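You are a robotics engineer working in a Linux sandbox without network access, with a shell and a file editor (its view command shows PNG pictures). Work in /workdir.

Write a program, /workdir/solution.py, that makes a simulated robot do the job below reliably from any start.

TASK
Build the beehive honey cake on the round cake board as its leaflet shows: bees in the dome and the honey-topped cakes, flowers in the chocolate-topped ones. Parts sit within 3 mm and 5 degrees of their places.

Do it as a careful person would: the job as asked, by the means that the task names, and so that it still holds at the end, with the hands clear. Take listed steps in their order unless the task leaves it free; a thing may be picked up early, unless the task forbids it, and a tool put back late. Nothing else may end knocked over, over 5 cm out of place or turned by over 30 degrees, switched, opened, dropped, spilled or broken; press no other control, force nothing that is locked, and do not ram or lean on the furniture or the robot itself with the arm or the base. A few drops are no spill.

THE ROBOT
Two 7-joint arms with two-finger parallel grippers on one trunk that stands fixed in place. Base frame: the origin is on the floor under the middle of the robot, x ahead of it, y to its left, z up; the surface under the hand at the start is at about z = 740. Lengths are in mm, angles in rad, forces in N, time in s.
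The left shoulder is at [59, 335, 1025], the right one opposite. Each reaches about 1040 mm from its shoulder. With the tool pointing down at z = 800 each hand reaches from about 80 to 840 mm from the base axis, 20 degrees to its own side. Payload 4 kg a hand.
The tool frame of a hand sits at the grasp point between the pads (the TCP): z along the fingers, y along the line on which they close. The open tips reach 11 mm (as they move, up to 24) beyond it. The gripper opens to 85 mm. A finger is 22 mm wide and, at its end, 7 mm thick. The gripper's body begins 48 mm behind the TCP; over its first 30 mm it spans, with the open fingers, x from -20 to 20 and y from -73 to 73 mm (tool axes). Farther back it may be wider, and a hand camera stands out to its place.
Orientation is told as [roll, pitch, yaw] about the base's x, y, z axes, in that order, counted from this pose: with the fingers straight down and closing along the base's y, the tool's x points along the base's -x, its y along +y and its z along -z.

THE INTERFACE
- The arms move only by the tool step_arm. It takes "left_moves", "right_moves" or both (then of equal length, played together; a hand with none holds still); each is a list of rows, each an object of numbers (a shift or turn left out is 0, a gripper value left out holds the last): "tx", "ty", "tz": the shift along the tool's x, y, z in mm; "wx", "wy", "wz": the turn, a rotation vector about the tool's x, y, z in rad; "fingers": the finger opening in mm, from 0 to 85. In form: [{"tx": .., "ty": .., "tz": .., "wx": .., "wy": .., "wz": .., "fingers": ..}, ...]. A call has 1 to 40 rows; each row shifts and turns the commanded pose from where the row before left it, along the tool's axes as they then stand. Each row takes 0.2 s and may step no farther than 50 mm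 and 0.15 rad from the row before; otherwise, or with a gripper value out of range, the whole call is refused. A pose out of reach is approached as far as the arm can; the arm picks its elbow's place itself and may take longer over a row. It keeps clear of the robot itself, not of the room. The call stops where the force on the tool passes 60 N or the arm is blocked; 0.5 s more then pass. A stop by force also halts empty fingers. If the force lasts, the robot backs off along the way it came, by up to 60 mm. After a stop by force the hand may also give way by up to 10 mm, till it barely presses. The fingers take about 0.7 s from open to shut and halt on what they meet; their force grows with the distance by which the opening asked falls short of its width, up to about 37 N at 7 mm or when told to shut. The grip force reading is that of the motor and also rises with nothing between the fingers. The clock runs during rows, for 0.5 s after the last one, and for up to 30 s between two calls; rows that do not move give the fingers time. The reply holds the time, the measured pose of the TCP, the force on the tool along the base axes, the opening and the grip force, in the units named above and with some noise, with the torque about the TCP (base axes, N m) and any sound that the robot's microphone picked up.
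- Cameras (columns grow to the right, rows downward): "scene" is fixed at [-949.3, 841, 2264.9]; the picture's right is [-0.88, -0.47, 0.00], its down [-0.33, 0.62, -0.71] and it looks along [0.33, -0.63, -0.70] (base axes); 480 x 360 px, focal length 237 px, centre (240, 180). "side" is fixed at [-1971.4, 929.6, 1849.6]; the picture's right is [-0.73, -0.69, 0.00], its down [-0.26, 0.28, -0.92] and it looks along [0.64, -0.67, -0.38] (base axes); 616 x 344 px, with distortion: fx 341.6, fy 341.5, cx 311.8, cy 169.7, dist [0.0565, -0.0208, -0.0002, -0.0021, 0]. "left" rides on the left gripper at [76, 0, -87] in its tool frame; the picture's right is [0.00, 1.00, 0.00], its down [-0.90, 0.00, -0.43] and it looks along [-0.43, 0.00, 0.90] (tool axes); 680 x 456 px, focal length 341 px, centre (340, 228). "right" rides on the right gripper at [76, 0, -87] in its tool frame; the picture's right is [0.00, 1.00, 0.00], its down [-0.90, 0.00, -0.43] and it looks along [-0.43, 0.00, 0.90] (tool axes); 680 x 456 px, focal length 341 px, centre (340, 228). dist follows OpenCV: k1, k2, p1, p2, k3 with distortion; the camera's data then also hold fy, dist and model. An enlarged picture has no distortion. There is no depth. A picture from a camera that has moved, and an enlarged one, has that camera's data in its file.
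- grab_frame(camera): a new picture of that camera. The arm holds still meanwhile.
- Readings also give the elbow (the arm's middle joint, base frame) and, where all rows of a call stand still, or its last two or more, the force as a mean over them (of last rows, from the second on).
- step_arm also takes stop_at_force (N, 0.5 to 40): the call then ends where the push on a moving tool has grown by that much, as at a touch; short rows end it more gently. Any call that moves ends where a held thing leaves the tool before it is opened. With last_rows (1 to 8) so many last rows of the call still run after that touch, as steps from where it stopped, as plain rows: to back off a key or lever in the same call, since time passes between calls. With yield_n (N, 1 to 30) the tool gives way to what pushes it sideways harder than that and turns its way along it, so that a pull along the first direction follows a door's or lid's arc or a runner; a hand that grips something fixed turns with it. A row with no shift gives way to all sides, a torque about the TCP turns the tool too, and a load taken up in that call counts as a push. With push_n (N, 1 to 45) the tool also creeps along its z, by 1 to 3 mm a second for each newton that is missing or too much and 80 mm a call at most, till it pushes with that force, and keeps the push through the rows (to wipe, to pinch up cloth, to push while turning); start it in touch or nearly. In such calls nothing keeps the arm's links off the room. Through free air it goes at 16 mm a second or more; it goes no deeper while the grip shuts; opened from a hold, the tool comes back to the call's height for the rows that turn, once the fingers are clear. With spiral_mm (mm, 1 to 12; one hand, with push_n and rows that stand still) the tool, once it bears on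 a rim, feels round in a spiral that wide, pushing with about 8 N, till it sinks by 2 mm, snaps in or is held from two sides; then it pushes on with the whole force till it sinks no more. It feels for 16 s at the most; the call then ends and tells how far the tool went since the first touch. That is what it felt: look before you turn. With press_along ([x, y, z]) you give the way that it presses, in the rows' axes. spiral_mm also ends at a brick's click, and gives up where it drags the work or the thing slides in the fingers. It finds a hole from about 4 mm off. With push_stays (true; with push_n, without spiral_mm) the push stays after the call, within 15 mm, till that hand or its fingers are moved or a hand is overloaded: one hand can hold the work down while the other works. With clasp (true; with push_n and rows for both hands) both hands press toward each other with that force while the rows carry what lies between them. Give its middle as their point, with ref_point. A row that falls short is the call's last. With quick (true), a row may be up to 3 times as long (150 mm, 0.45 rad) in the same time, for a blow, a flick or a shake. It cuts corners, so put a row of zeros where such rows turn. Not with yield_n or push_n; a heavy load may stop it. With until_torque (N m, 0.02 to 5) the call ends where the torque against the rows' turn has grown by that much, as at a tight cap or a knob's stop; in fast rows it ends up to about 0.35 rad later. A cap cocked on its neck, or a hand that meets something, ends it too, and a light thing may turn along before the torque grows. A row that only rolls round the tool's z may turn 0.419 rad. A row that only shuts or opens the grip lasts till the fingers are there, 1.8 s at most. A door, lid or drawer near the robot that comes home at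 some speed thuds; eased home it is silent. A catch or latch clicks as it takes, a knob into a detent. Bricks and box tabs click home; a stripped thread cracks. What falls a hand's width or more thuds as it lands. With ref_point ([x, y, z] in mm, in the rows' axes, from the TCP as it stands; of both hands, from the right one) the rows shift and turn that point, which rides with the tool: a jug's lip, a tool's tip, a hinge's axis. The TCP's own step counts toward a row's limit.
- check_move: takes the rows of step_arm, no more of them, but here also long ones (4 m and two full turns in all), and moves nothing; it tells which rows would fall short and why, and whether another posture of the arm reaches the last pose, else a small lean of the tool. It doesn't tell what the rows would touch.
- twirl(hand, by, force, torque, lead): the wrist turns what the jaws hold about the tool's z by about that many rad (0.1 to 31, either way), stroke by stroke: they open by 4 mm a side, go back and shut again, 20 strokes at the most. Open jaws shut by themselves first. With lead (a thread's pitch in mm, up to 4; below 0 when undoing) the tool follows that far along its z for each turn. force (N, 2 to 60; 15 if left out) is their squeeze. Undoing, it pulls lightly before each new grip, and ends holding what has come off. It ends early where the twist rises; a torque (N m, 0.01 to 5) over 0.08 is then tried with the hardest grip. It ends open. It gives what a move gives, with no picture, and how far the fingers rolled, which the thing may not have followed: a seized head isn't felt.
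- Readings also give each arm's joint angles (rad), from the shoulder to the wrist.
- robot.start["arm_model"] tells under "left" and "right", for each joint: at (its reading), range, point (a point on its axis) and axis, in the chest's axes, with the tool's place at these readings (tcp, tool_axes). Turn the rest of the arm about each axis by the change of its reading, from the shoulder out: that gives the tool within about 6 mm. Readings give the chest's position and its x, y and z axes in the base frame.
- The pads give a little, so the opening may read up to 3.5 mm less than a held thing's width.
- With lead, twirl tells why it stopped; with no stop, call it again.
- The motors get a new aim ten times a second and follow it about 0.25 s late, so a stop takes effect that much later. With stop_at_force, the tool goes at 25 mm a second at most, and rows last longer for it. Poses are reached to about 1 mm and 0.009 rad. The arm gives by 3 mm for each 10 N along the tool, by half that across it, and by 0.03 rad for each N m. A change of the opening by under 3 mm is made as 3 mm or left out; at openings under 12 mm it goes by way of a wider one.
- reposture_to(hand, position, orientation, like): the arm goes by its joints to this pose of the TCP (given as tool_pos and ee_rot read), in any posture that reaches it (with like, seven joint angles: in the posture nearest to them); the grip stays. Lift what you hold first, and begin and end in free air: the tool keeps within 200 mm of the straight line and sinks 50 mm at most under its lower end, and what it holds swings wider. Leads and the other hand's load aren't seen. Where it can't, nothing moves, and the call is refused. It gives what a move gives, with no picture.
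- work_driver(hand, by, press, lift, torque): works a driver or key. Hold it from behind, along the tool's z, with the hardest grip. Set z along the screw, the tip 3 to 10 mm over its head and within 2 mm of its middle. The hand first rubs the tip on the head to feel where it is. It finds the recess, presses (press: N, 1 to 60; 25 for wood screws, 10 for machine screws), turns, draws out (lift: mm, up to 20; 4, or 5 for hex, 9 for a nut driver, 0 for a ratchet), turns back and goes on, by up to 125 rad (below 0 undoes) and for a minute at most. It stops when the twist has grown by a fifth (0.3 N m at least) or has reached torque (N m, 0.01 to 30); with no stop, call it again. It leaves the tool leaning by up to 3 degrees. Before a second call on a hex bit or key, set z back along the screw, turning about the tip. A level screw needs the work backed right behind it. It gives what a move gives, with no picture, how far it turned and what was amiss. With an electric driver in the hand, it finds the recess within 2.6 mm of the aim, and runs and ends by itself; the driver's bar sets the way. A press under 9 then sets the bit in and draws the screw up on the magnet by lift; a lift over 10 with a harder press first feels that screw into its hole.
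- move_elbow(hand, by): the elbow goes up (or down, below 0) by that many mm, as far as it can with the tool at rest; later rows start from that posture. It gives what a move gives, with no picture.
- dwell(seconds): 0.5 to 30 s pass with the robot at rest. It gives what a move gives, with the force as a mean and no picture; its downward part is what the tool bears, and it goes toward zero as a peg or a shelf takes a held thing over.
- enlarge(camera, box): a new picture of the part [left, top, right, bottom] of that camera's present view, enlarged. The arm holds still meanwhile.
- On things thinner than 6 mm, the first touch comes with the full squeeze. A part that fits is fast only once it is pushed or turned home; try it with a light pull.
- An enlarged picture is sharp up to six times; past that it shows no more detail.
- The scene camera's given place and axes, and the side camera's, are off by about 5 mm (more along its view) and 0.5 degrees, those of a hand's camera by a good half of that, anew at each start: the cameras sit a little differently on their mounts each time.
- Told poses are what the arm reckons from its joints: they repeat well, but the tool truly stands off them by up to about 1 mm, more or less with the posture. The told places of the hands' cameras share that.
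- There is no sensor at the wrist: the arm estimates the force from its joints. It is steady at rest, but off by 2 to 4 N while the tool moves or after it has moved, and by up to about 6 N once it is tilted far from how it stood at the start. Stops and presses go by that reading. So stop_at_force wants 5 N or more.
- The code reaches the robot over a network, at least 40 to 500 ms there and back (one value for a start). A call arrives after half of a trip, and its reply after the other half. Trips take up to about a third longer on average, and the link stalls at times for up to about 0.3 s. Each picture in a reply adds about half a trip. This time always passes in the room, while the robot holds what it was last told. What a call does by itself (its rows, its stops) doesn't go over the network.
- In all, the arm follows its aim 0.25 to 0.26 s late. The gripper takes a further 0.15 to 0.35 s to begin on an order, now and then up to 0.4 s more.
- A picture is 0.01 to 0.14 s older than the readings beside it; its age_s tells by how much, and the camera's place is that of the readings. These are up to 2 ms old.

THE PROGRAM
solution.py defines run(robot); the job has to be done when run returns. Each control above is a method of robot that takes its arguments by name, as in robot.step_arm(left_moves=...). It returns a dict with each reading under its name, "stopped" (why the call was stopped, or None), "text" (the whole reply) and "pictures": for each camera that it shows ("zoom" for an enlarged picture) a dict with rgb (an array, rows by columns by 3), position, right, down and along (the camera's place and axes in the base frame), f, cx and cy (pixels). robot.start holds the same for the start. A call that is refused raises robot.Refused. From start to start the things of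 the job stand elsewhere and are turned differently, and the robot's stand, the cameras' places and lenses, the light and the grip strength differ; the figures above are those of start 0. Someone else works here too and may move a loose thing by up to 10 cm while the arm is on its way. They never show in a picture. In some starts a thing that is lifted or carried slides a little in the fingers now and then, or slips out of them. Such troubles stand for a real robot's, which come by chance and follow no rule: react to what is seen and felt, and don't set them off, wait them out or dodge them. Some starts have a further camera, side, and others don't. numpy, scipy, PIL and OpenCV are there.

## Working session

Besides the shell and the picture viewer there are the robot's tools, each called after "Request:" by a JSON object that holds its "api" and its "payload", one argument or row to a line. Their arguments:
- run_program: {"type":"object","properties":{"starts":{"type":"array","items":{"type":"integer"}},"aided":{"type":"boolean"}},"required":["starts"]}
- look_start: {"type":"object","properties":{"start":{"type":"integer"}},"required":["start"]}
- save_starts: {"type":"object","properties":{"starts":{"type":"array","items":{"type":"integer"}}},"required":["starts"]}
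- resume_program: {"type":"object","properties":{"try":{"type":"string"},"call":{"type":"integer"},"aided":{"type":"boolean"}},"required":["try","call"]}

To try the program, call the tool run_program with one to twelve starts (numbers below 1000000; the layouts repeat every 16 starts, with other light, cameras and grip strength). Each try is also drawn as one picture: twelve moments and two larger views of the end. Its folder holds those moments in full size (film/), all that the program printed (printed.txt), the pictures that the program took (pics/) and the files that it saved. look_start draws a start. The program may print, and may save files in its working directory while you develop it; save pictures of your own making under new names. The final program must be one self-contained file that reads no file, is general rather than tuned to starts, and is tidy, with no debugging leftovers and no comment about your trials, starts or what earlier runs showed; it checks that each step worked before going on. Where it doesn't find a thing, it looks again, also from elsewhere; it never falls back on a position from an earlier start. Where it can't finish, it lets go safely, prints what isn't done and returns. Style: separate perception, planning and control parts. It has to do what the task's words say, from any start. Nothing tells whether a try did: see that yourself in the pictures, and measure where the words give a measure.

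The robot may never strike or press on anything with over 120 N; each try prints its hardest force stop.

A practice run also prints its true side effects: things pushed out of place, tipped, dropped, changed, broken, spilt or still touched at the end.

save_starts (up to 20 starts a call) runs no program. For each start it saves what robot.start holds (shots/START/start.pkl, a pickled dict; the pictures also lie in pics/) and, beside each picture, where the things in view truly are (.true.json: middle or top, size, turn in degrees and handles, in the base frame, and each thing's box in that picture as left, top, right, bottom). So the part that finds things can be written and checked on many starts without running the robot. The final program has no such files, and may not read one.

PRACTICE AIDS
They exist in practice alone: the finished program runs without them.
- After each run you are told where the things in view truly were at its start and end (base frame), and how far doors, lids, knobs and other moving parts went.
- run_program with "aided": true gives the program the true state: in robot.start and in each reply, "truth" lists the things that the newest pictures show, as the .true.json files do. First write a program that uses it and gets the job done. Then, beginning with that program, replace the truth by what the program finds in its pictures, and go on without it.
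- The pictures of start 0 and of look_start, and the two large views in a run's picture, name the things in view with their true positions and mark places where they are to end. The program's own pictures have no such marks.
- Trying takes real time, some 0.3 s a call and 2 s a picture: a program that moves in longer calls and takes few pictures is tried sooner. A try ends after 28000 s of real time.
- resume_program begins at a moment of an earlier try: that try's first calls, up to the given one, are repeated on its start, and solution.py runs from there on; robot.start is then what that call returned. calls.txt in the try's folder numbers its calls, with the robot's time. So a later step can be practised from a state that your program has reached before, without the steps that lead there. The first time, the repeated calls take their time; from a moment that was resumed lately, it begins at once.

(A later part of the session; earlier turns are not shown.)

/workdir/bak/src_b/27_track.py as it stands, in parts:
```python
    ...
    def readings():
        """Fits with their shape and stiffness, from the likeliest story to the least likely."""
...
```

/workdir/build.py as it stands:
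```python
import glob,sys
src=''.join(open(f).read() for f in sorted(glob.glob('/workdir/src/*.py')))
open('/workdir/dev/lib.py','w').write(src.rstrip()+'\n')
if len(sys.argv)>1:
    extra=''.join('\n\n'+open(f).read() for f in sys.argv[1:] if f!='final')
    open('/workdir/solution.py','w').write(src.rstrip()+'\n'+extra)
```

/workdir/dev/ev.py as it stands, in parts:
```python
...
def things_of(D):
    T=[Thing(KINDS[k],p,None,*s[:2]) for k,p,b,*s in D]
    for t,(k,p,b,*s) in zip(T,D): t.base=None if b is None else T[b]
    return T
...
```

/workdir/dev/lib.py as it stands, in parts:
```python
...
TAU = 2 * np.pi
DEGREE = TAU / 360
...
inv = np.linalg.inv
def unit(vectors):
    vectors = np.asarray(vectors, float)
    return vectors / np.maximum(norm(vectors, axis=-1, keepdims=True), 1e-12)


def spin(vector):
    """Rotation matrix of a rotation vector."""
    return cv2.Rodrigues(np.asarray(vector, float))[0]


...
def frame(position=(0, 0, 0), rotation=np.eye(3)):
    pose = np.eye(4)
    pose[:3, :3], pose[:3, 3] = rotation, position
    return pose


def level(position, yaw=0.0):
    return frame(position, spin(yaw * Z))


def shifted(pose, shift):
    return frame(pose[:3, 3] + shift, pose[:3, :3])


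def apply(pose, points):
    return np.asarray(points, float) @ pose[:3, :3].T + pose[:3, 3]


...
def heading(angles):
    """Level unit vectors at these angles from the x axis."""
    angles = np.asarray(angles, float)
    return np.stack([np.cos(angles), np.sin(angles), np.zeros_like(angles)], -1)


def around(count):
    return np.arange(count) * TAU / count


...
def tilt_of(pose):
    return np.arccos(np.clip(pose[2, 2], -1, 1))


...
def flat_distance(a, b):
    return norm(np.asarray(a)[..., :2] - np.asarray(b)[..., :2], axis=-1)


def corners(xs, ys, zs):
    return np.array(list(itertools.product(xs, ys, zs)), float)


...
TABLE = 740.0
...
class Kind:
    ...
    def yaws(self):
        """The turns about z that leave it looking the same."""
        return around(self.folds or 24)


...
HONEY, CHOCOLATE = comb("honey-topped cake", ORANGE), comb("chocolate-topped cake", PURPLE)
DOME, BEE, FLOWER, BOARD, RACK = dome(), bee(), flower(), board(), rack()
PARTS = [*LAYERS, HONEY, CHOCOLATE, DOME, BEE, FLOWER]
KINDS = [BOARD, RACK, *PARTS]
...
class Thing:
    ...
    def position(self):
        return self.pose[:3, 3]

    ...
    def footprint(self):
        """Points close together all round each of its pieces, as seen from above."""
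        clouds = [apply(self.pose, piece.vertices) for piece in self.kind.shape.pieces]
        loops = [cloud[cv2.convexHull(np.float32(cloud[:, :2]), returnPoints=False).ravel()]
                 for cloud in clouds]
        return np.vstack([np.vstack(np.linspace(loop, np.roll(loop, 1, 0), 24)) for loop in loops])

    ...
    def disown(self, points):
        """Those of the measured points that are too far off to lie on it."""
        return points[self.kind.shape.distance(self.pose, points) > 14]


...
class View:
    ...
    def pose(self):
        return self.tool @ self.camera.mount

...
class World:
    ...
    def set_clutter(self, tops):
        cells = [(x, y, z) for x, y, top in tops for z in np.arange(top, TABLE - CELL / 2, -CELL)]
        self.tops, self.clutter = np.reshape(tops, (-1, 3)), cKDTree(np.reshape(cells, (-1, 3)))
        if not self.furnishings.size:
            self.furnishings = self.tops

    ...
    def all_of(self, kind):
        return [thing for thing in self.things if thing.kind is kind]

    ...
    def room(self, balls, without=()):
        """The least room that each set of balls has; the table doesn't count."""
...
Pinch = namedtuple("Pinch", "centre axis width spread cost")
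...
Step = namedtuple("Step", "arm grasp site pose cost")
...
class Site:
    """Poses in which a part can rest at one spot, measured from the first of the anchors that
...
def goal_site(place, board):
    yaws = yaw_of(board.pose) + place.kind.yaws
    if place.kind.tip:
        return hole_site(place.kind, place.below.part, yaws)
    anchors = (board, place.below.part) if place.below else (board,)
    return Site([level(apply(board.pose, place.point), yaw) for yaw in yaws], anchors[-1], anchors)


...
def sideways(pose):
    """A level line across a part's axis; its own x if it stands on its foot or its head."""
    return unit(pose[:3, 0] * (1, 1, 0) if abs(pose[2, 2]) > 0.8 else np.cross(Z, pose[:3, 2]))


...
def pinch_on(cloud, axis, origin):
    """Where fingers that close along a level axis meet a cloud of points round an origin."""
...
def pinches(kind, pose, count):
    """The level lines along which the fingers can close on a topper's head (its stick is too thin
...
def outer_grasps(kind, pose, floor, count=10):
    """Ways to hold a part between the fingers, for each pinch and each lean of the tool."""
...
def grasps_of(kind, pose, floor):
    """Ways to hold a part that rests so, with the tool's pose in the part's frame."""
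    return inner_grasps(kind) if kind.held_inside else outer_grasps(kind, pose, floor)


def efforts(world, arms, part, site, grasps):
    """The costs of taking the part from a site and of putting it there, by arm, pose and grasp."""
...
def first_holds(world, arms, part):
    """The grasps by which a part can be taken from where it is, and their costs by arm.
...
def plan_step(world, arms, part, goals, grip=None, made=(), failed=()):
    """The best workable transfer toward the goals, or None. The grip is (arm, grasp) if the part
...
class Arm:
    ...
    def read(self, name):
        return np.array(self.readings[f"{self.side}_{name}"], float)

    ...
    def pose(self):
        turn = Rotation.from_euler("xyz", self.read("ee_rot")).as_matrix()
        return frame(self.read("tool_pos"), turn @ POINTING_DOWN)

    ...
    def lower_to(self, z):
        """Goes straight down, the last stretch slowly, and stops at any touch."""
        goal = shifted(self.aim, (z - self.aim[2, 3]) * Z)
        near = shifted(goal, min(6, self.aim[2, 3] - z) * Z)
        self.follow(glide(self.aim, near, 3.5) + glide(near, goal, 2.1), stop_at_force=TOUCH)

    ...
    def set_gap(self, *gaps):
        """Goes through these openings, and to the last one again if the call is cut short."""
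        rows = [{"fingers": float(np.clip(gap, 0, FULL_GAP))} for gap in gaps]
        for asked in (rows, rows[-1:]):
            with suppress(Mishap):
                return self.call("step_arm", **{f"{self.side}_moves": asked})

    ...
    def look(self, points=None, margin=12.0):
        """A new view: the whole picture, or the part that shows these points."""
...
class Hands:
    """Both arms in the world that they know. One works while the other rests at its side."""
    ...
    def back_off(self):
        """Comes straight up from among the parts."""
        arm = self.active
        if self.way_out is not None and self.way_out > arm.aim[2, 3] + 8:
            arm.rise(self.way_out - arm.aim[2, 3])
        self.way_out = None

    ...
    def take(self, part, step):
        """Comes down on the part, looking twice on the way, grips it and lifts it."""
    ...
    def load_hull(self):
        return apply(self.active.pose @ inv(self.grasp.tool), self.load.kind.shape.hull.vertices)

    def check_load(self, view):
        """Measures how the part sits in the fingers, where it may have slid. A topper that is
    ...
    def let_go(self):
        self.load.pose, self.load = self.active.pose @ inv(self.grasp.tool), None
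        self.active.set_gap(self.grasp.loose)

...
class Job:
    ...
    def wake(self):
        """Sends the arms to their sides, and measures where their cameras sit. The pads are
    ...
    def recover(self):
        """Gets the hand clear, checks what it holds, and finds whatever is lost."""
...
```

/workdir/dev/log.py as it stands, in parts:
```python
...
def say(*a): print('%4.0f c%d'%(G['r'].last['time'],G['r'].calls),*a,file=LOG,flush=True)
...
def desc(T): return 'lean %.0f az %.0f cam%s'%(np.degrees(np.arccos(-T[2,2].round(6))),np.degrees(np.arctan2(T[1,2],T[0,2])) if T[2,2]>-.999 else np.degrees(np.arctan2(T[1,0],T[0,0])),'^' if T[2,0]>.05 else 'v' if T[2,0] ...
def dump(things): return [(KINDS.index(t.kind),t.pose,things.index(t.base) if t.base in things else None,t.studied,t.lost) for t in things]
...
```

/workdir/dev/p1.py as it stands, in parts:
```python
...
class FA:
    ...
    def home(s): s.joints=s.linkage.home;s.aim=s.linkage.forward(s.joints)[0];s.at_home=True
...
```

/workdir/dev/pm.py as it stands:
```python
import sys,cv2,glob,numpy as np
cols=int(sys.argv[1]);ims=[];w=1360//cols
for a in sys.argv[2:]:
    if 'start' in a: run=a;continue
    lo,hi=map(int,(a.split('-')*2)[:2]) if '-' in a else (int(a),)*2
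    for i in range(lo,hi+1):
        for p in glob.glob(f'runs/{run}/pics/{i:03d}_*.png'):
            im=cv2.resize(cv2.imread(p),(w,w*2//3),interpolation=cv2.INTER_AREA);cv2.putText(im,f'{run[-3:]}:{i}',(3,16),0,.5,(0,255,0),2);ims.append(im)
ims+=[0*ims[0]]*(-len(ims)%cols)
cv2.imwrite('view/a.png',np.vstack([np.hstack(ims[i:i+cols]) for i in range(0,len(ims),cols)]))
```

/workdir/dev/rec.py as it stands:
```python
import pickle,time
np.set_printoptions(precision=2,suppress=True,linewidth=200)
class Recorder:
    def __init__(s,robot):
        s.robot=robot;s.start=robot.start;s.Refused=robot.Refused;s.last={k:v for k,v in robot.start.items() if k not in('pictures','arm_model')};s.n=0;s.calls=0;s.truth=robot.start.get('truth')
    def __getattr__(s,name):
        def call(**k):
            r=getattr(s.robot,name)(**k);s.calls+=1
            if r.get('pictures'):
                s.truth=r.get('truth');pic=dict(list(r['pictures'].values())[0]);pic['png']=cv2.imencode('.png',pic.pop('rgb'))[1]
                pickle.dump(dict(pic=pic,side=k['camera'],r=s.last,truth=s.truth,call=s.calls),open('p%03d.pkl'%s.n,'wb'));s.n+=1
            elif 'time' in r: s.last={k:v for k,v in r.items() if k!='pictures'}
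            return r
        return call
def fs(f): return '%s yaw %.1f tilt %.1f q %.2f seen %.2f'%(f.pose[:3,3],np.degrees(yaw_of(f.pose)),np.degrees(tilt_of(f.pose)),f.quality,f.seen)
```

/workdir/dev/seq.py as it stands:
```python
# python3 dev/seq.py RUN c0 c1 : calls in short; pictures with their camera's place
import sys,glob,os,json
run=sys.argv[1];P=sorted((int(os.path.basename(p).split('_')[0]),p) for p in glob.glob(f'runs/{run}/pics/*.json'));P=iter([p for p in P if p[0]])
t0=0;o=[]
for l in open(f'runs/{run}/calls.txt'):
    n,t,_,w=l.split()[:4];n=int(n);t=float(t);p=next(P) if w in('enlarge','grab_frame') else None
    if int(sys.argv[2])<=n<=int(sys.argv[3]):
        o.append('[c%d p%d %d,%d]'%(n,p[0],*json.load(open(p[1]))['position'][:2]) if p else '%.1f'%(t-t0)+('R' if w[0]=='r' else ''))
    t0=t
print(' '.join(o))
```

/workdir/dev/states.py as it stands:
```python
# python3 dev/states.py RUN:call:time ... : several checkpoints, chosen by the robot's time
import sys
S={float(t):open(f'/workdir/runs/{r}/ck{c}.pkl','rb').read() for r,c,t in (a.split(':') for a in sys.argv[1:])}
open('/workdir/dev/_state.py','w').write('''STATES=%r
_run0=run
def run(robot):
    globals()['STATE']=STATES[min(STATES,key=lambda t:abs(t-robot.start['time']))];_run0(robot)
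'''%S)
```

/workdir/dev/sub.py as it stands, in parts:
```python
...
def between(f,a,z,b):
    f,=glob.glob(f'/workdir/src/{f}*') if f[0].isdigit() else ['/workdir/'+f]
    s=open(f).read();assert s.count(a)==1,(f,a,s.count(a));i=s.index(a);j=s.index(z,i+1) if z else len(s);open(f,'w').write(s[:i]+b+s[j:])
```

View /workdir/view/a.png

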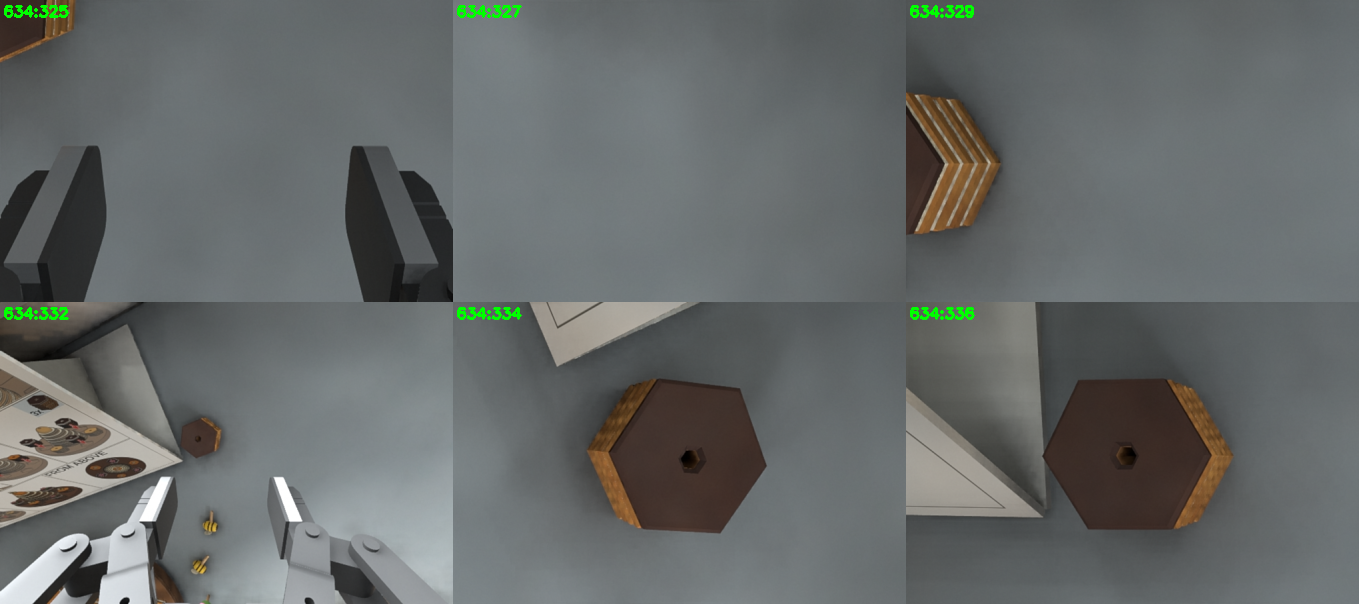

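```bash
cd /workdir && export OMP_NUM_THREADS=1; cat > dev/t6.py <<'E'
from dev.ev import *
class Robot:
    start=pickle.load(open('shots/0/start.pkl','rb'))
    def grab_frame(s,camera): return dict(pictures=s.start['pictures'])
def load(run,n):
    cks=sorted(glob.glob(f'runs/{run}/ck*.pkl'),key=lambda f:int(f.split('ck')[-1][:-4]));S=pickle.load(open(cks[n],'rb'))
    j=Job(Robot());T=j.world.things=things_of(S['things']);j.world.set_clutter(S['cells'][np.unique(S['cells'][:,:2],axis=0,return_index=True)[1]])
    for p,i in zip(j.places,S['parts']): p.part=None if i is None else T[i]
    for a in j.hands.arms: a.aim=a.home;a.readings[a.side+'_joint angles']=a.linkage.home
    return j
if __name__=='__main__':
  for run in ('062_start234','063_start410'):
    j=load(run,0);W=j.world
    t=min(W.all_of(CHOCOLATE),key=lambda t:flat_distance(t.position,(810,-232)));t.pose=level((807,-150,740),61*DEGREE);W.set_clutter(t.disown(W.tops))
    near=W.tops[(abs(W.tops[:,0]-850)<130)&(abs(W.tops[:,1]+160)<62)];print(run,len(near))
    for y in range(-216,-96,12): print(y,' '.join('%4s'%next((int(p[2]-740) for p in near if abs(p[0]-x)<=6 and abs(p[1]-y)<=6),'.') for x in range(732,984,12)))
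    G,C=first_holds(W,j.hands.arms,t);print(len(G),'grasps')
    for g,c in zip(G,C.T):
        T=t.pose@g.tool;print('  axis %.0f z'%np.degrees(np.arctan2(T[1,1],T[0,1])),T[:3,2],c)
    t0=time.time();s=plan_step(W,j.hands.arms,t,[goal_site(j.places[12],j.board)]);print(s and (s.arm.side,s.cost),time.time()-t0)
E
python3 -m dev.t6; cat src/30_arm_model.py | sed -n 1,68p
```

```text
062_start234 45
-216    .    .    .    .    .    .    .    .    .    .    .    .    .    .    .    .    .    .    .    .    .
-204    .    .    .    .    .    .    .    .    .    .    .    .    .    .    .    .    .    .    .    .    .
-192    .    .    .    .    .    .    .    .    .    .    .    .    .    .    .    .    .    .    .    .    .
-180    .    .    .    .    .    .    .    .    .    .    .    .    .    .    .    .    .    .    .    .    .
-168    .    .    .    .    .    .    .    .    .    .    .    .    .    .    .    .    .    .    .    .    .
-156    .    .    .    .    .    .    .    .    .    .    .    .    .    .    .    .    .    .    .    .    .
-144    .    .    .    .    .    .    .    .    .    .    .    .    .    .    .    .    .    .    .    .    .
-132    .    .    .    .    .    .    .    .    .    .    .    .    .    .    .    .    .    .    .    .    .
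-120    .    .    .    .    .    .   55   71   95  115  122   12   12   11   14   14    9   10   14   13   13
-108    .    .    .    .   24   34   56   83  106  128  143  166  176  208  224  241  251  259  252   11    9
5 grasps
  axis -59 z [ 0.38  0.23 -0.9 ] [4.15  inf]
  axis -59 z [ 0.49  0.3  -0.82] [4.03  inf]
  axis -59 z [ 0.64  0.38 -0.67] [4.4 inf]
  axis 121 z [ 0.49  0.3  -0.82] [5.13  inf]
  axis 121 z [ 0.38  0.23 -0.9 ] [5.77  inf]
('right', np.float64(4.797241278189514)) 0.0629575252532959
063_start410 30
-216    .    .    .    .    .    .    .    .    .    .    .    .    .    .    .    .    .    .    .    .    .
-204    .    .    .    .    .    .    .    .    .    .    .    .    .    .    .    .    .    .    .    .    .
-192    .    .    .    .    .    .    .    .    .    .    .    .    .    .    .    .    .    .    .    .    .
-180    .    .    .    .    .    .    .    .    .    .    .    .    .    .    .    .    .    .    .    .    .
-168    .    .    .    .    .    .    .    .    .    .    .    .    .    .    .    .    .    .    .    .    .
-156    .    .    .    .    .    .    .    .    .    .    .    .    .    .    .    .    .    .    .    .    .
-144    .    .    .    .    .    .    .    .    .    .    .    .    .    .    .    .    .    .    .    .    .
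-132    .    .    .    .    .    .    .    .    .    .    .    .    .    .    .    .    .    .    .    .    .
-120    .    .    .    .    .   47   69   81   95  130  142  163  188  201  228  248  261   19   21    .    .
-108    .    .    .    .   13   33   56   71  103  128  141  176  190  201  214  236  236    .    .    .    .
0 grasps
None 0.01207590103149414
# ======================================================================================
# Planning
# ======================================================================================


class Linkage:
    """An arm's joints and links, from the robot's own model of them."""

    home = np.array([-0.65, 0.12, 0, 1.72, 0, 1.3, 0])   # at rest to the side, the elbow up

    def __init__(self, model, chest):
        self.zero, self.limits = np.array(model["at"]), np.array(model["range"])
        self.points, self.axes = apply(chest, model["point"]), unit(model["axis"]) @ chest[:3, :3].T
        self.tool = chest @ frame(model["tcp"], np.array(model["tool_axes"]).T)
        self.shoulder = self.points[1]
        chain = np.vstack([self.points[[1, 3, 5]], self.tool[:3, 3]])
        self.upper, self.fore, self.hand = norm(np.diff(chain, axis=0), axis=1)

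    def forward(self, joints):
        """The tool's pose at these joint angles, and the Jacobian (m and rad)."""
        moved, axes, points = np.eye(4), [], []
        for axis, point, angle in zip(self.axes, self.points, joints - self.zero):
            axes.append(moved[:3, :3] @ axis)
            points.append(apply(moved, point))
            turn = spin(angle * axis)
            moved = moved @ frame(point - turn @ point, turn)
        tool = moved @ self.tool
        return tool, np.c_[np.cross(axes, tool[:3, 3] - points) / 1000, axes].T

    def follow(self, joints, poses, margin):
        """The joint angles after the tool has passed these poses, or None if a joint would
        come nearer to its limit than the margin."""
        margin = min(margin, self.play(joints) - 0.05)
        for pose in poses:
            before = joints
            for _ in range(2):
                tool, rates = self.forward(joints)
                error = np.r_[(pose[:3, 3] - tool[:3, 3]) / 1000, spin_vector(pose @ inv(tool))]
                damped = rates @ rates.T + 1e-5 * np.eye(6)
                joints = joints + rates.T @ np.linalg.solve(damped, error)
            if self.play(joints) < margin or norm(joints - before) > 1:
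                return None
        return joints

    def play(self, joints):
        """How far the joints are from their limits, and the elbow and the wrist from straight."""
        return min(*(joints - self.limits[:, 0]), *(self.limits[:, 1] - joints),
                   joints[3] - 0.1, joints[5] - 0.05)

    def strain(self, tools):
        """How awkward these tool poses are with the elbow up: 0 at ease, infinite out of reach."""
        span = tools[..., :3, 3] - self.hand * tools[..., :3, 2] - self.shoulder
        length, along = norm(span, axis=-1, keepdims=True), unit(span)
        foot = (self.upper ** 2 - self.fore ** 2 + length ** 2) / (2 * length)
        up = unit(Z - along * along[..., 2:])
        elbow = foot * along + up * np.sqrt(np.maximum(self.upper ** 2 - foot ** 2, 0))
        forearm = unit(span - elbow)
        x, y, z = np.einsum("...i,...ij->j...", forearm, tools[..., :3, :3])
        hinges = (unit(np.cross(forearm, tools[..., :3, 2])) * np.cross(up, along)).sum(-1)
        stretch = length[..., 0] / (self.upper + self.fore)
        terms = [(stretch, (0.4, 0.5, 0.9, 0.96, 0.982), (1.5, 0, 0, 0.5, 1.5)),
                 (np.arctan2(np.hypot(x, y), z), (0.3, 0.7, 1.6, 1.85), (1.5, 0, 0, 1.5)),
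                 (abs(np.arctan2(y, x)), (0, 2.0, 2.7), (0, 0.2, 1.5)),
                 (hinges, (-0.7, 0, 1.01), (1, 0, 0)),
                 (span[..., 0], (130, 200, 1000), (1, 0, 0))]
        return sum(np.interp(*term, left=np.inf, right=np.inf) for term in terms)
```

```bash
cd /workdir && export OMP_NUM_THREADS=1; cat > dev/y8.py <<'E'
# can a moved part be taken? python3 -m dev.y8 half n
from dev.t6 import *
from collections import Counter
runs={}
for d in sorted(glob.glob('runs/06[2-8]*/')):
    cks=glob.glob(d+'ck*.pkl');n=int(d.split('start')[1][:-1])
    if len(cks)>20 and min(int(f.split('ck')[-1][:-4]) for f in cks)>60: runs[n%16]=d.split('/')[1]
def cases(n,half):
    for lay,run in sorted(runs.items()):
        if lay%2!=half: continue
        j=load(run,0);W=j.world;rng=np.random.default_rng(lay);home={t:t.pose for t in W.things};all_=W.things
        for t in [t for t in all_ if t.kind in PARTS]:
            for it in range(n):
                for _ in range(200):
                    t.pose=shifted(home[t],rng.uniform(30,100)*heading(rng.uniform(0,7)));t.pose=frame(t.position,spin(rng.uniform(-.3,.3)*Z)@t.pose[:3,:3])
                    P=t.footprint[::5]
                    if t.position[0]>290 and W.room(np.c_[P,np.zeros(len(P))],[t])>3: break
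                W.things=[o for o in all_ if o is t or o.kind not in PARTS]
                yield lay,j,t
                W.things=all_
            t.pose=home[t]
if __name__=='__main__':
    C=Counter();bad=[]
    for lay,j,t in cases(int(sys.argv[2]),int(sys.argv[1])):
        if t.kind.tip: continue
        W=j.world;C[t.kind.name[:6],'n']+=1
        if not first_holds(W,j.hands.arms,t)[0]:
            tops,things=W.tops,W.things;W.set_clutter([]);W.things=[t];far=not first_holds(W,j.hands.arms,t)[0];W.set_clutter(tops);W.things=things
            C[t.kind.name[:6],'far' if far else 'cramped']+=1;bad.append((runs[lay],KINDS.index(t.kind),t.pose,far))
    print(sorted(runs),sorted(C.items()));pickle.dump(bad,open(f'dev/bad{sys.argv[1]}.pkl','wb'))
E
(timeout 500 python3 -m dev.y8 0 25 & timeout 500 python3 -m dev.y8 1 25; wait)
```

```text
[0, 1, 2, 3, 4, 5, 6, 7, 8, 9, 10] [(('chocol', 'cramped'), 8), (('chocol', 'far'), 4), (('chocol', 'n'), 375), (('dome', 'n'), 125), (('doorwa', 'n'), 125), (('honey-', 'cramped'), 3), (('honey-', 'n'), 375), (('medium', 'n'), 125), (('narrow', 'far'), 7), (('narrow', 'n'), 125), (('solid ', 'n'), 125), (('wide l', 'far'), 1), (('wide l', 'n'), 125), (('widest', 'n'), 125)]
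[0, 1, 2, 3, 4, 5, 6, 7, 8, 9, 10] [(('chocol', 'cramped'), 1), (('chocol', 'n'), 450), (('dome', 'n'), 150), (('doorwa', 'n'), 150), (('honey-', 'cramped'), 12), (('honey-', 'far'), 1), (('honey-', 'n'), 450), (('medium', 'n'), 150), (('narrow', 'n'), 150), (('solid ', 'n'), 150), (('wide l', 'n'), 150), (('widest', 'n'), 150)]
```

```bash
cd /workdir && export OMP_NUM_THREADS=1; cat > dev/y9.py <<'E'
from dev.t6 import *
from collections import Counter
bad=pickle.load(open('dev/bad0.pkl','rb'))+pickle.load(open('dev/bad1.pkl','rb'))
bad.append(('063_start410',KINDS.index(CHOCOLATE),level((807,-150,740),61*DEGREE),False))
J={};_p=lib.pinches
def corners_(kind,pose,count):
    first=np.arctan2(*sideways(pose)[1::-1]);return [Pinch(apply(pose,kind.waist*Z),a,2*kind.radius/np.cos(TAU/12),0,0) for a in heading(first+kind.yaws[:3]+TAU/12)] if kind.folds==6 else []
def ok(W,arms,t,G): return bool(G) and np.isfinite(efforts(W,arms,t,Site([t.pose]),G)[0]).any()
C=Counter()
for run,k,pose,far in bad:
    if run not in J:
        j=J[run]=load(run,0);j.world.things=[o for o in j.world.things if o.kind not in PARTS];j.base=list(j.world.things)
    j=J[run];W=j.world;kind=KINDS[k];t=Thing(kind,pose);W.things=j.base+[t];A=j.hands.arms
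    G=list(grasps_of(kind,pose,TABLE));lib.pinches=corners_;Gc=list(outer_grasps(kind,pose,TABLE));lib.pinches=_p
    tight=lambda G:[g._replace(loose=g.width+4.5) for g in G]
    high=lambda G,h=7:[g._replace(tool=shifted(g.tool,h*Z)) for g in G] if kind.folds==6 else []
    back=lambda G,d:[g._replace(tool=shifted(g.tool,s*d*np.cross(Z,g.tool[:3,1]))) for g in G for s in (1,-1)]
    R=dict(corner=ok(W,A,t,Gc),tight=ok(W,A,t,tight(G)),high=ok(W,A,t,high(G)),off=ok(W,A,t,back(G,5)),th=ok(W,A,t,tight(G+high(G))),cth=ok(W,A,t,tight(G+Gc+high(G+Gc))))
    lib.CELL=-3;R['thin']=ok(W,A,t,G);R['thin+cth']=ok(W,A,t,tight(G+Gc+high(G+Gc)));lib.CELL=12.
    P=t.footprint[::5]
    print(run[4:],kind.name[:6],pose[:2,3].round(),'far' if far else 'room %.0f'%W.room(np.c_[P,np.zeros(len(P))],[t]),[n for n in R if R[n]])
    for n in R: C[far,n]+=int(R[n])
    C[far,'n']+=1
print(sorted(C.items()))
E
timeout 500 python3 -m dev.y9
```

```text
start608 honey- [ 979. -152.] room 11 []
start608 honey- [1010. -147.] room 10 []
start608 honey- [1016. -142.] room 5 []
start608 honey- [ 989. -149.] room 7 []
start608 honey- [ 978. -203.] room 30 ['corner', 'cth', 'thin+cth']
start608 honey- [ 919. -152.] room 7 ['tight', 'off', 'th', 'cth', 'thin', 'thin+cth']
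start608 honey- [1014. -188.] room 30 ['corner', 'cth', 'thin+cth']
start608 honey- [ 985. -147.] room 4 []
start608 honey- [1015. -154.] room 17 ['thin+cth']
start408 honey- [918. -48.] room 7 []
start408 honey- [913. -58.] room 14 ['corner', 'off', 'cth', 'thin', 'thin+cth']
start408 honey- [947. -50.] room 13 ['off', 'thin', 'thin+cth']
start408 honey- [988. -81.] far []
start410 chocol [ 818. -147.] room 4 ['thin+cth']
start609 chocol [962. -72.] room 22 ['corner', 'cth', 'thin+cth']
start609 chocol [ 999. -137.] far []
start609 chocol [963. -93.] room 30 ['corner', 'cth', 'thin+cth']
start609 chocol [1007. -111.] far []
start609 chocol [974. -86.] room 30 ['corner', 'cth', 'thin+cth']
start609 chocol [947. -55.] room 6 ['thin+cth']
start609 chocol [1013. -136.] far ['corner', 'cth', 'thin+cth']
start611 honey- [ 963. -287.] room 30 ['corner', 'cth', 'thin', 'thin+cth']
start611 honey- [ 925. -269.] room 30 ['corner', 'cth', 'thin+cth']
start613 narrow [1013.  -85.] far []
start613 narrow [1035. -102.] far []
start613 narrow [1036. -162.] far []
start613 narrow [1021. -138.] far ['off']
start613 narrow [1045.  -96.] far []
start613 narrow [1014. -106.] far []
start613 narrow [1033. -125.] far []
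start407 honey- [ 932. -123.] room 6 ['thin', 'thin+cth']
start409 wide l [954. 496.] far []
start409 chocol [1005. -103.] room 9 ['tight', 'off', 'th', 'cth', 'thin', 'thin+cth']
start409 chocol [ 970. -107.] room 11 []
start409 chocol [ 960. -132.] room 30 ['corner', 'cth', 'thin+cth']
start409 chocol [ 957. -102.] room 8 []
start409 chocol [ 989. -100.] far []
start410 chocol [ 807. -150.] room 4 ['corner', 'cth', 'thin', 'thin+cth']
[((False, 'corner'), 10), ((False, 'cth'), 12), ((False, 'high'), 0), ((False, 'n'), 25), ((False, 'off'), 4), ((False, 'th'), 2), ((False, 'thin'), 7), ((False, 'thin+cth'), 17), ((False, 'tight'), 2), ((True, 'corner'), 1), ((True, 'cth'), 1), ((True, 'high'), 0), ((True, 'n'), 13), ((True, 'off'), 1), ((True, 'th'), 0), ((True, 'thin'), 0), ((True, 'thin+cth'), 1), ((True, 'tight'), 0)]
```

```bash
cd /workdir && export OMP_NUM_THREADS=1; python3 dev/seq.py 077_start633 640 990 | fold -w 200
```

```text
4.8 [c641 p697 641,9] 3.9 [c643 p699 638,-131] 6.8 1.9 [c646 p702 714,-83] 1.7 [c648 p704 714,-82] 3.7 1.3 1.7 1.7 1.7 1.9 1.7 2.1 4.0 [c658 p714 632,18] 1.9 [c660 p716 632,17] 1.4 1.4 1.3 2.7 1.3 2.1
 [c667 p723 632,18] 8.0 [c669 p726 588,-2] 1.7 [c671 p728 587,-2] 3.7 1.5 1.9 1.9 2.0 1.7 2.1 3.9 [c680 p737 712,-32] 1.9 [c682 p739 712,-33] 1.5 1.3 1.3 2.7 1.3 2.1 [c689 p746 713,-33] 10.0 [c691 p74
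8 643,-175] 1.6 [c693 p750 643,-176] 3.7 1.6 1.7 1.7 1.5 1.7 1.9 1.7 2.1 1.8 1.9 1.7 1.3 2.1 5.2 [c709 p767 640,9] 3.9 [c711 p769 637,-131] 8.0 [c713 p771 712,-76] 1.7 [c715 p773 713,-76] 3.6 1.7 1.9 
1.7 1.5 1.7 2.1 4.2 [c724 p782 632,17] 1.9 [c726 p784 631,17] 2.8 1.3 2.2 [c730 p788 630,16] 9.0 [c732 p790 710,-25] 1.7 [c734 p792 711,-25] 3.7 1.3 1.9 1.7 1.7 2.1 4.2 [c742 p801 643,-135] 1.9 [c744 
p803 643,-133] 1.4 2.8 1.1 2.1 [c749 p808 643,-135] 12.5 [c751 p810 634,-83] 1.7 [c753 p812 635,-81] 3.7 1.7 1.9 1.9 1.9 2.0 1.7 1.7 1.7 1.9 1.9 1.9 1.3 2.1 3.1 [c769 p828 644,11] 3.9 [c771 p831 640,-
128] 6.8 1.9 [c774 p834 716,-74] 1.7 [c776 p836 717,-74] 3.7 1.5 1.9 1.9 1.7 2.1 4.0 [c784 p844 630,16] 1.9 [c786 p846 629,16] 2.9 1.3 2.1 [c790 p850 630,16] 7.9 [c792 p852 586,-4] 1.6 [c794 p854 586,
-5] 3.7 1.5 1.8 2.1 3.9 [c800 p860 712,-29] 1.9 [c802 p862 711,-30] 1.5 1.3 1.3 2.7 1.1 2.1 [c809 p869 712,-30] 8.0 [c811 p872 715,-78] 1.6 [c813 p874 715,-79] 3.7 1.5 2.3 2.0 1.7 2.1 [c820 p881 714,-
78] 4.1 [c822 p883 630,16] 1.9 [c824 p885 631,17] 2.8 1.3 2.2 [c828 p889 631,17] 5.2 4.0R 6.2 [c832 p893 809,-19] 1.8 [c834 p895 808,-20] 2.5 1.6 2.1 4.9 [c839 p900 664,217] 1.9 [c841 p902 666,207] 2.
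9 [c843 p904 666,207] 1.5 2.1 [c846 p907 666,207] 9.9 [c848 p909 631,-64] 1.6 [c850 p911 632,-64] 3.7 1.5 2.3 2.0 1.7 2.3 2.1 [c858 p920 632,-64] 1.8 4.2 [c861 p923 638,-58] 5.1 [c863 p925 641,7] 5.5 
[c865 p927 579,-95] 12.8 [c867 p929 620,-79] 1.7 [c869 p931 621,-77] 3.5 1.5 1.9 1.7 1.9 1.9 1.7 2.0 1.9 1.9 1.9 1.7 1.3 2.1 3.2 [c885 p947 642,9] 6.8 [c887 p949 580,-93] 15.5 4.7 [c890 p953 588,-161]
 1.6 [c892 p955 591,-161] 3.5 1.5 1.8 1.9 1.7 1.7 1.7 1.7 1.9 2.5 1.9 2.0 1.3 2.1 5.8 [c908 p971 645,11] 3.9 [c910 p973 641,-129] 10.9 [c912 p975 556,18] 1.7 [c914 p977 556,17] 3.5 1.5 1.9 1.9 1.7 1.9
 1.9 2.0 1.6 2.1 1.7 1.7 1.3 2.1 4.2 [c930 p993 642,7] 3.9 [c932 p996 639,-133] 7.9 [c934 p998 613,-48] 1.6 [c936 p1000 614,-48] 3.5 1.7 1.8 1.7 1.9 1.9 1.7 1.7 2.1 1.9 2.3 2.1 4.6 [c950 p1014 487,-26
7] 1.8 [c952 p1016 486,-267] 1.5 2.3 1.3 2.1 [c957 p1021 487,-266] 5.6 [c959 p1023 442,-68] 4.8 [c961 p1025 440,-210] 3.0 4.7 [c964 p1028 431,-36] 1.8 [c966 p1030 434,-37] 3.1 1.3 2.1 [c970 p1034 433,
-37] 4.1 [c972 p1036 560,109] 1.9 [c974 p1038 557,110] 1.5 1.3 1.3 2.3 [c979 p1043 555,108] 1.5 2.1 [c982 p1046 555,109] 3.3 [c984 p1049 578,106] [c985 p1050 578,106] 2.4 [c987 p1052 596,242] [c988 p1
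053 596,242] 4.2 [c990 p1055 736,106]
```

```bash
cd /workdir && export OMP_NUM_THREADS=1; python3 dev/pm.py 5 077_start633 704 714 723 728 739 746 750 767 769 773 784 788 792 803 808 812 828 836 846 850 911 920 923 931 947 955 977 1000 1016 1021
```

```text
(no output)
```

View /workdir/view/a.png

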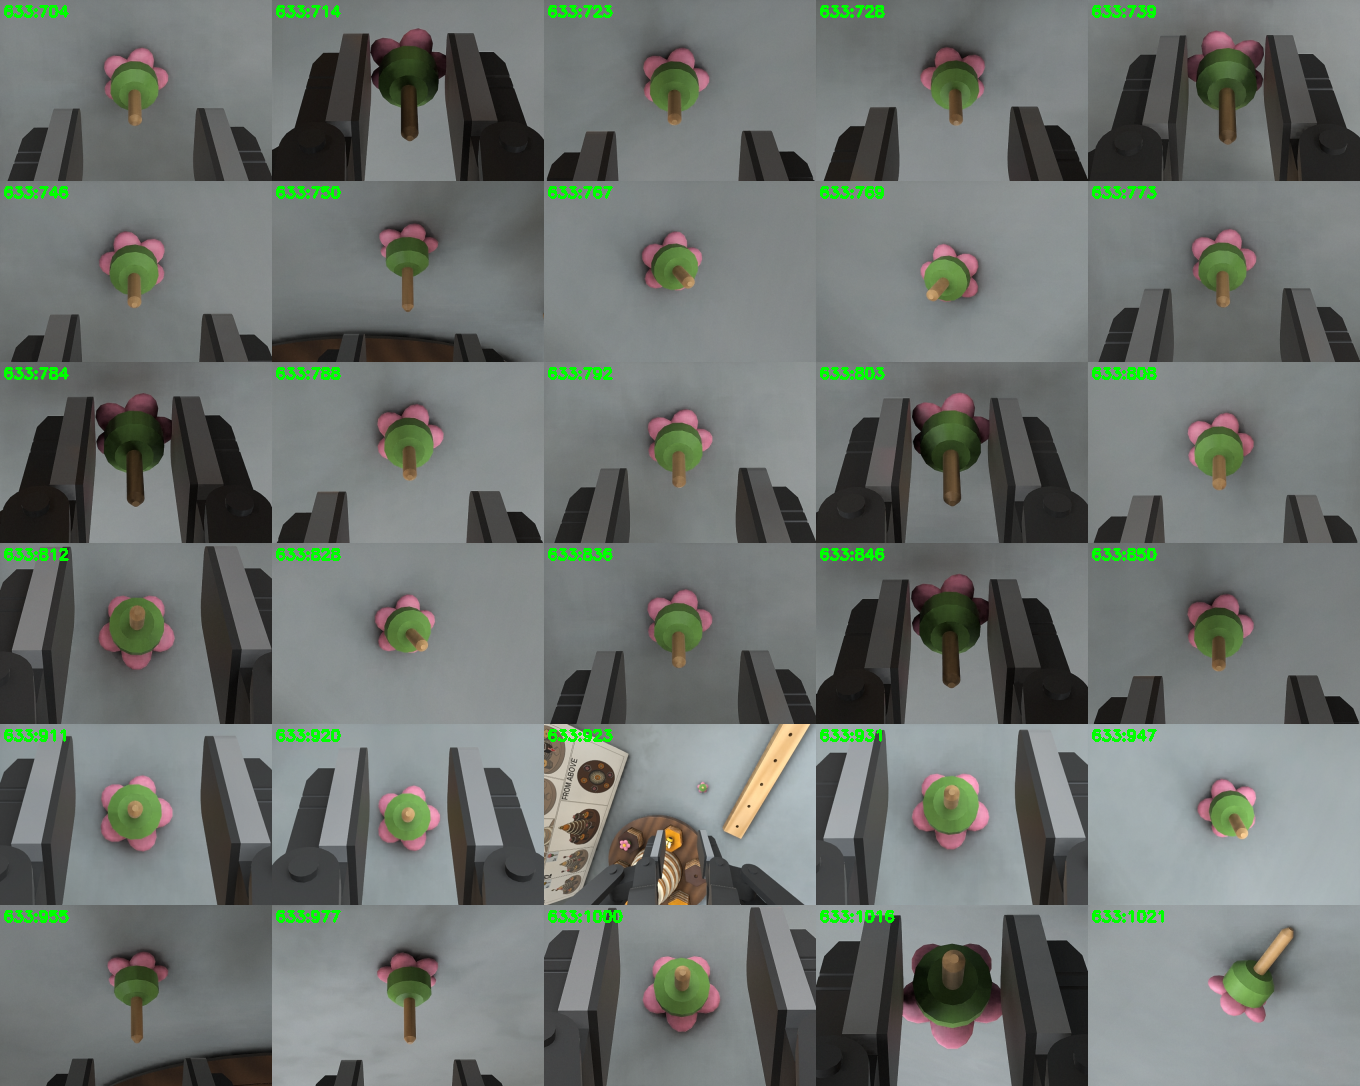

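```bash
cd /workdir && export OMP_NUM_THREADS=1; ls -d runs/06*start409 runs/06*start617 runs/0*start*25 2>/dev/null; ls runs/063_start409 | grep ck | sort -V | tail -3; cat > dev/e_c.py <<'E'
from dev.sub import *
between('34_','def pinches(','def inner_grasps','''def pinches(kind, pose, floor, count):
    """The level lines along which the fingers can close on a topper's head (its stick is too thin
    for a gentle grip), or on a cake: across its flats or, less well, its corners."""
    first = np.arctan2(*sideways(pose)[1::-1])
    if kind.tip:
        head, axes = apply(pose, kind.head), heading(first + around(count) / 2)
        return [pinch_on(head, axis, pose[:3, 3]) for axis in axes]
    centre, yaws = apply(pose, kind.waist * Z), kind.yaws[:len(kind.yaws) // 2]
    spans = [(yaw, 2 * kind.radius, 0) for yaw in yaws]
    if kind.shows_yaw:
        spans += [(yaw + TAU / 12, width / np.cos(TAU / 12), 8 * (pose[2, 2] > 0.8))
                  for yaw, width, _ in spans]
    return [Pinch(centre, unit(pose[:3, :3] @ heading(yaw) * (1, 1, 0)), width, 0, cost)
            for yaw, width, cost in spans if abs(pose[2, :3] @ heading(yaw)) < 0.3]


''')
E
cat > dev/x_head.py <<'E'
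# grips on a flower that lies on its head
_pn=pinches
def variant(name,part):
    k,pose=part.kind,part.pose;g=globals()
    if name!='calyx':
        G0=list(outer_grasps(k,pose,TABLE));return G0
    calyx=apply(pose,k.shape.pieces[-2].vertices);top=max(apply(pose,p.vertices)[:,2].max() for p in k.shape.pieces[:5])
    g['pinches']=lambda k,pose,count:[pinch_on(calyx,a,pose[:3,3]) for a in heading(around(12)/2)]
    G0=list(outer_grasps(k,pose,top-.9));g['pinches']=_pn;say('TEST petal top %.1f tilt %.0f'%(top-TABLE,np.degrees(tilt_of(pose))));return G0
def build(j):
    H=j.hands=Hands(G['r']);H.world=W=j.world
    for a in H.arms: a.set_gap(85)
    Job.wake(j);part=W.all_of(FLOWER)[0];part.base=None;part.pose=level((640,-62,745));part.lost=True
    for name,lean in [(n,l) for l in (42,26,48,35) for n in ('calyx','lower')]+[('plain',42),('calyx',0),('calyx',55)]:
        try:
            j.recover()
            if part not in W.things or tilt_of(part.pose)<2.6: say('TEST not on its head');break
            Gs=[x for x in variant(name,part) if abs(np.degrees(np.arccos(-(part.pose@x.tool)[2,2].round(6)))-lean)<2]
            C=efforts(W,H.arms,part,Site([part.pose]),Gs)[0][0,0]+[x.cost for x in Gs]
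            if not np.isfinite(C).any(): say('TEST',name,lean,'no grasp');continue
            x=Gs[np.argmin(C)]
            if name=='lower': x=x._replace(tool=inv(part.pose)@shifted(part.pose@x.tool,-1.2*Z))
            say('TEST',name,lean,desc(part.pose@x.tool),'w %.1f'%x.width);a=H.arms[0]
            H.take(part,Step(a,x,None,None,0));H.check_load(a.look(H.load_hull()));say('TEST held',a.read('grip_force'))
            z=a.aim[2,3];a.lower_to(z-(H.load_hull()[:,2].min()-TABLE)+.7);H.let_go();H.way_out=z;H.back_off();part.lost=True
        except Mishap as m: say('TEST failed',m)
Job.build=build;Job.finish=lambda j:None
E
python3 dev/states.py 063_start409:$(ls runs/063_start409 | grep ck | sort -V | tail -1 | tr -dc 0-9):0 && python3 build.py dev/_state.py dev/rec.py dev/log.py dev/x_head.py
```

```text
runs/063_start409
runs/064_start525
runs/068_start617
runs/072_start625
ck555.pkl
ck572.pkl
ck611.pkl
```

Request:
{"api": "resume_program", "payload": {
  "try": "077_start633",
  "call": 711
}}

```text
start 633: the program ran to its end; ended at 1685 s after 206 calls; force stops 0; side effects: none; picture: runs/078_start633/film.png
truly, at the start (base frame, mm): round cake board middle [655.0, 150.0, 753.0], turned -90.0 degrees; doorway cake layer middle [404.0, 487.0, 748.0], turned -83.0 degrees; widest plain cake layer middle [613.0, 392.0, 748.0], turned -89.0 degrees; wide cake layer middle [854.0, 495.0, 748.0], turned -77.0 degrees; medium cake layer middle [430.0, 343.0, 748.0], turned -113.0 degrees; narrow cake layer middle [792.0, -358.0, 748.0], turned 23.0 degrees; solid cake layer middle [806.0, -147.0, 748.0], turned -69.0 degrees; glazed cake dome middle [777.0, -241.0, 751.0], turned -171.0 degrees; honey-topped comb cake middle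 [621.0, -49.0, 756.0], turned -114.0 degrees; chocolate-topped comb cake middle [700.0, -88.0, 756.0], turned -103.0 degrees; honey-topped comb cake middle [696.0, -168.0, 756.0], turned 10.0 degrees; chocolate-topped comb cake middle [466.0, 31.0, 756.0], turned 29.0 degrees; honey-topped comb cake middle [463.0, -120.0, 756.0], turned -153.0 degrees; chocolate-topped comb cake middle [918.0, -141.0, 756.0], turned 12.0 degrees; sugar bee middle [638.0, -237.0, 747.0], turned -119.0 degrees; sugar flower middle [780.0, -21.0, 756.0], turned -20.0 degrees
truly, at the end (base frame, mm): round cake board middle [655.0, 150.0, 753.0], turned -90.0 degrees; doorway cake layer middle [655.0, 150.0, 768.0], turned -90.0 degrees; widest plain cake layer middle [655.0, 150.0, 784.0], turned -103.0 degrees; wide cake layer middle [655.0, 151.0, 800.0], turned -62.0 degrees; medium cake layer middle [655.0, 150.0, 816.0], turned -128.0 degrees; narrow cake layer middle [655.0, 150.0, 832.0], turned 98.0 degrees; solid cake layer middle [655.0, 151.0, 848.0], turned -9.0 degrees; honey-topped comb cake middle [733.0, 195.0, 776.0], turned -89.0 degrees; chocolate-topped comb cake middle [655.0, 241.0, 776.0], turned -150.0 degrees; honey-topped comb cake middle [655.0, 59.0, 776.0], turned 30.0 degrees; chocolate-topped comb cake middle [733.0, 105.0, 776.0], turned 90.0 degrees; honey-topped comb cake middle [575.0, 197.0, 776.0], turned -150.0 degrees; chocolate-topped comb cake middle [576.0, 105.0, 776.0], turned -30.0 degrees; sugar flower middle [780.0, -21.0, 756.0], turned -20.0 degrees; sugar bee middle [733.0, 195.0, 791.0], turned -90.0 degrees; sugar flower middle [733.0, 105.0, 790.0], turned 54.0 degrees
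```

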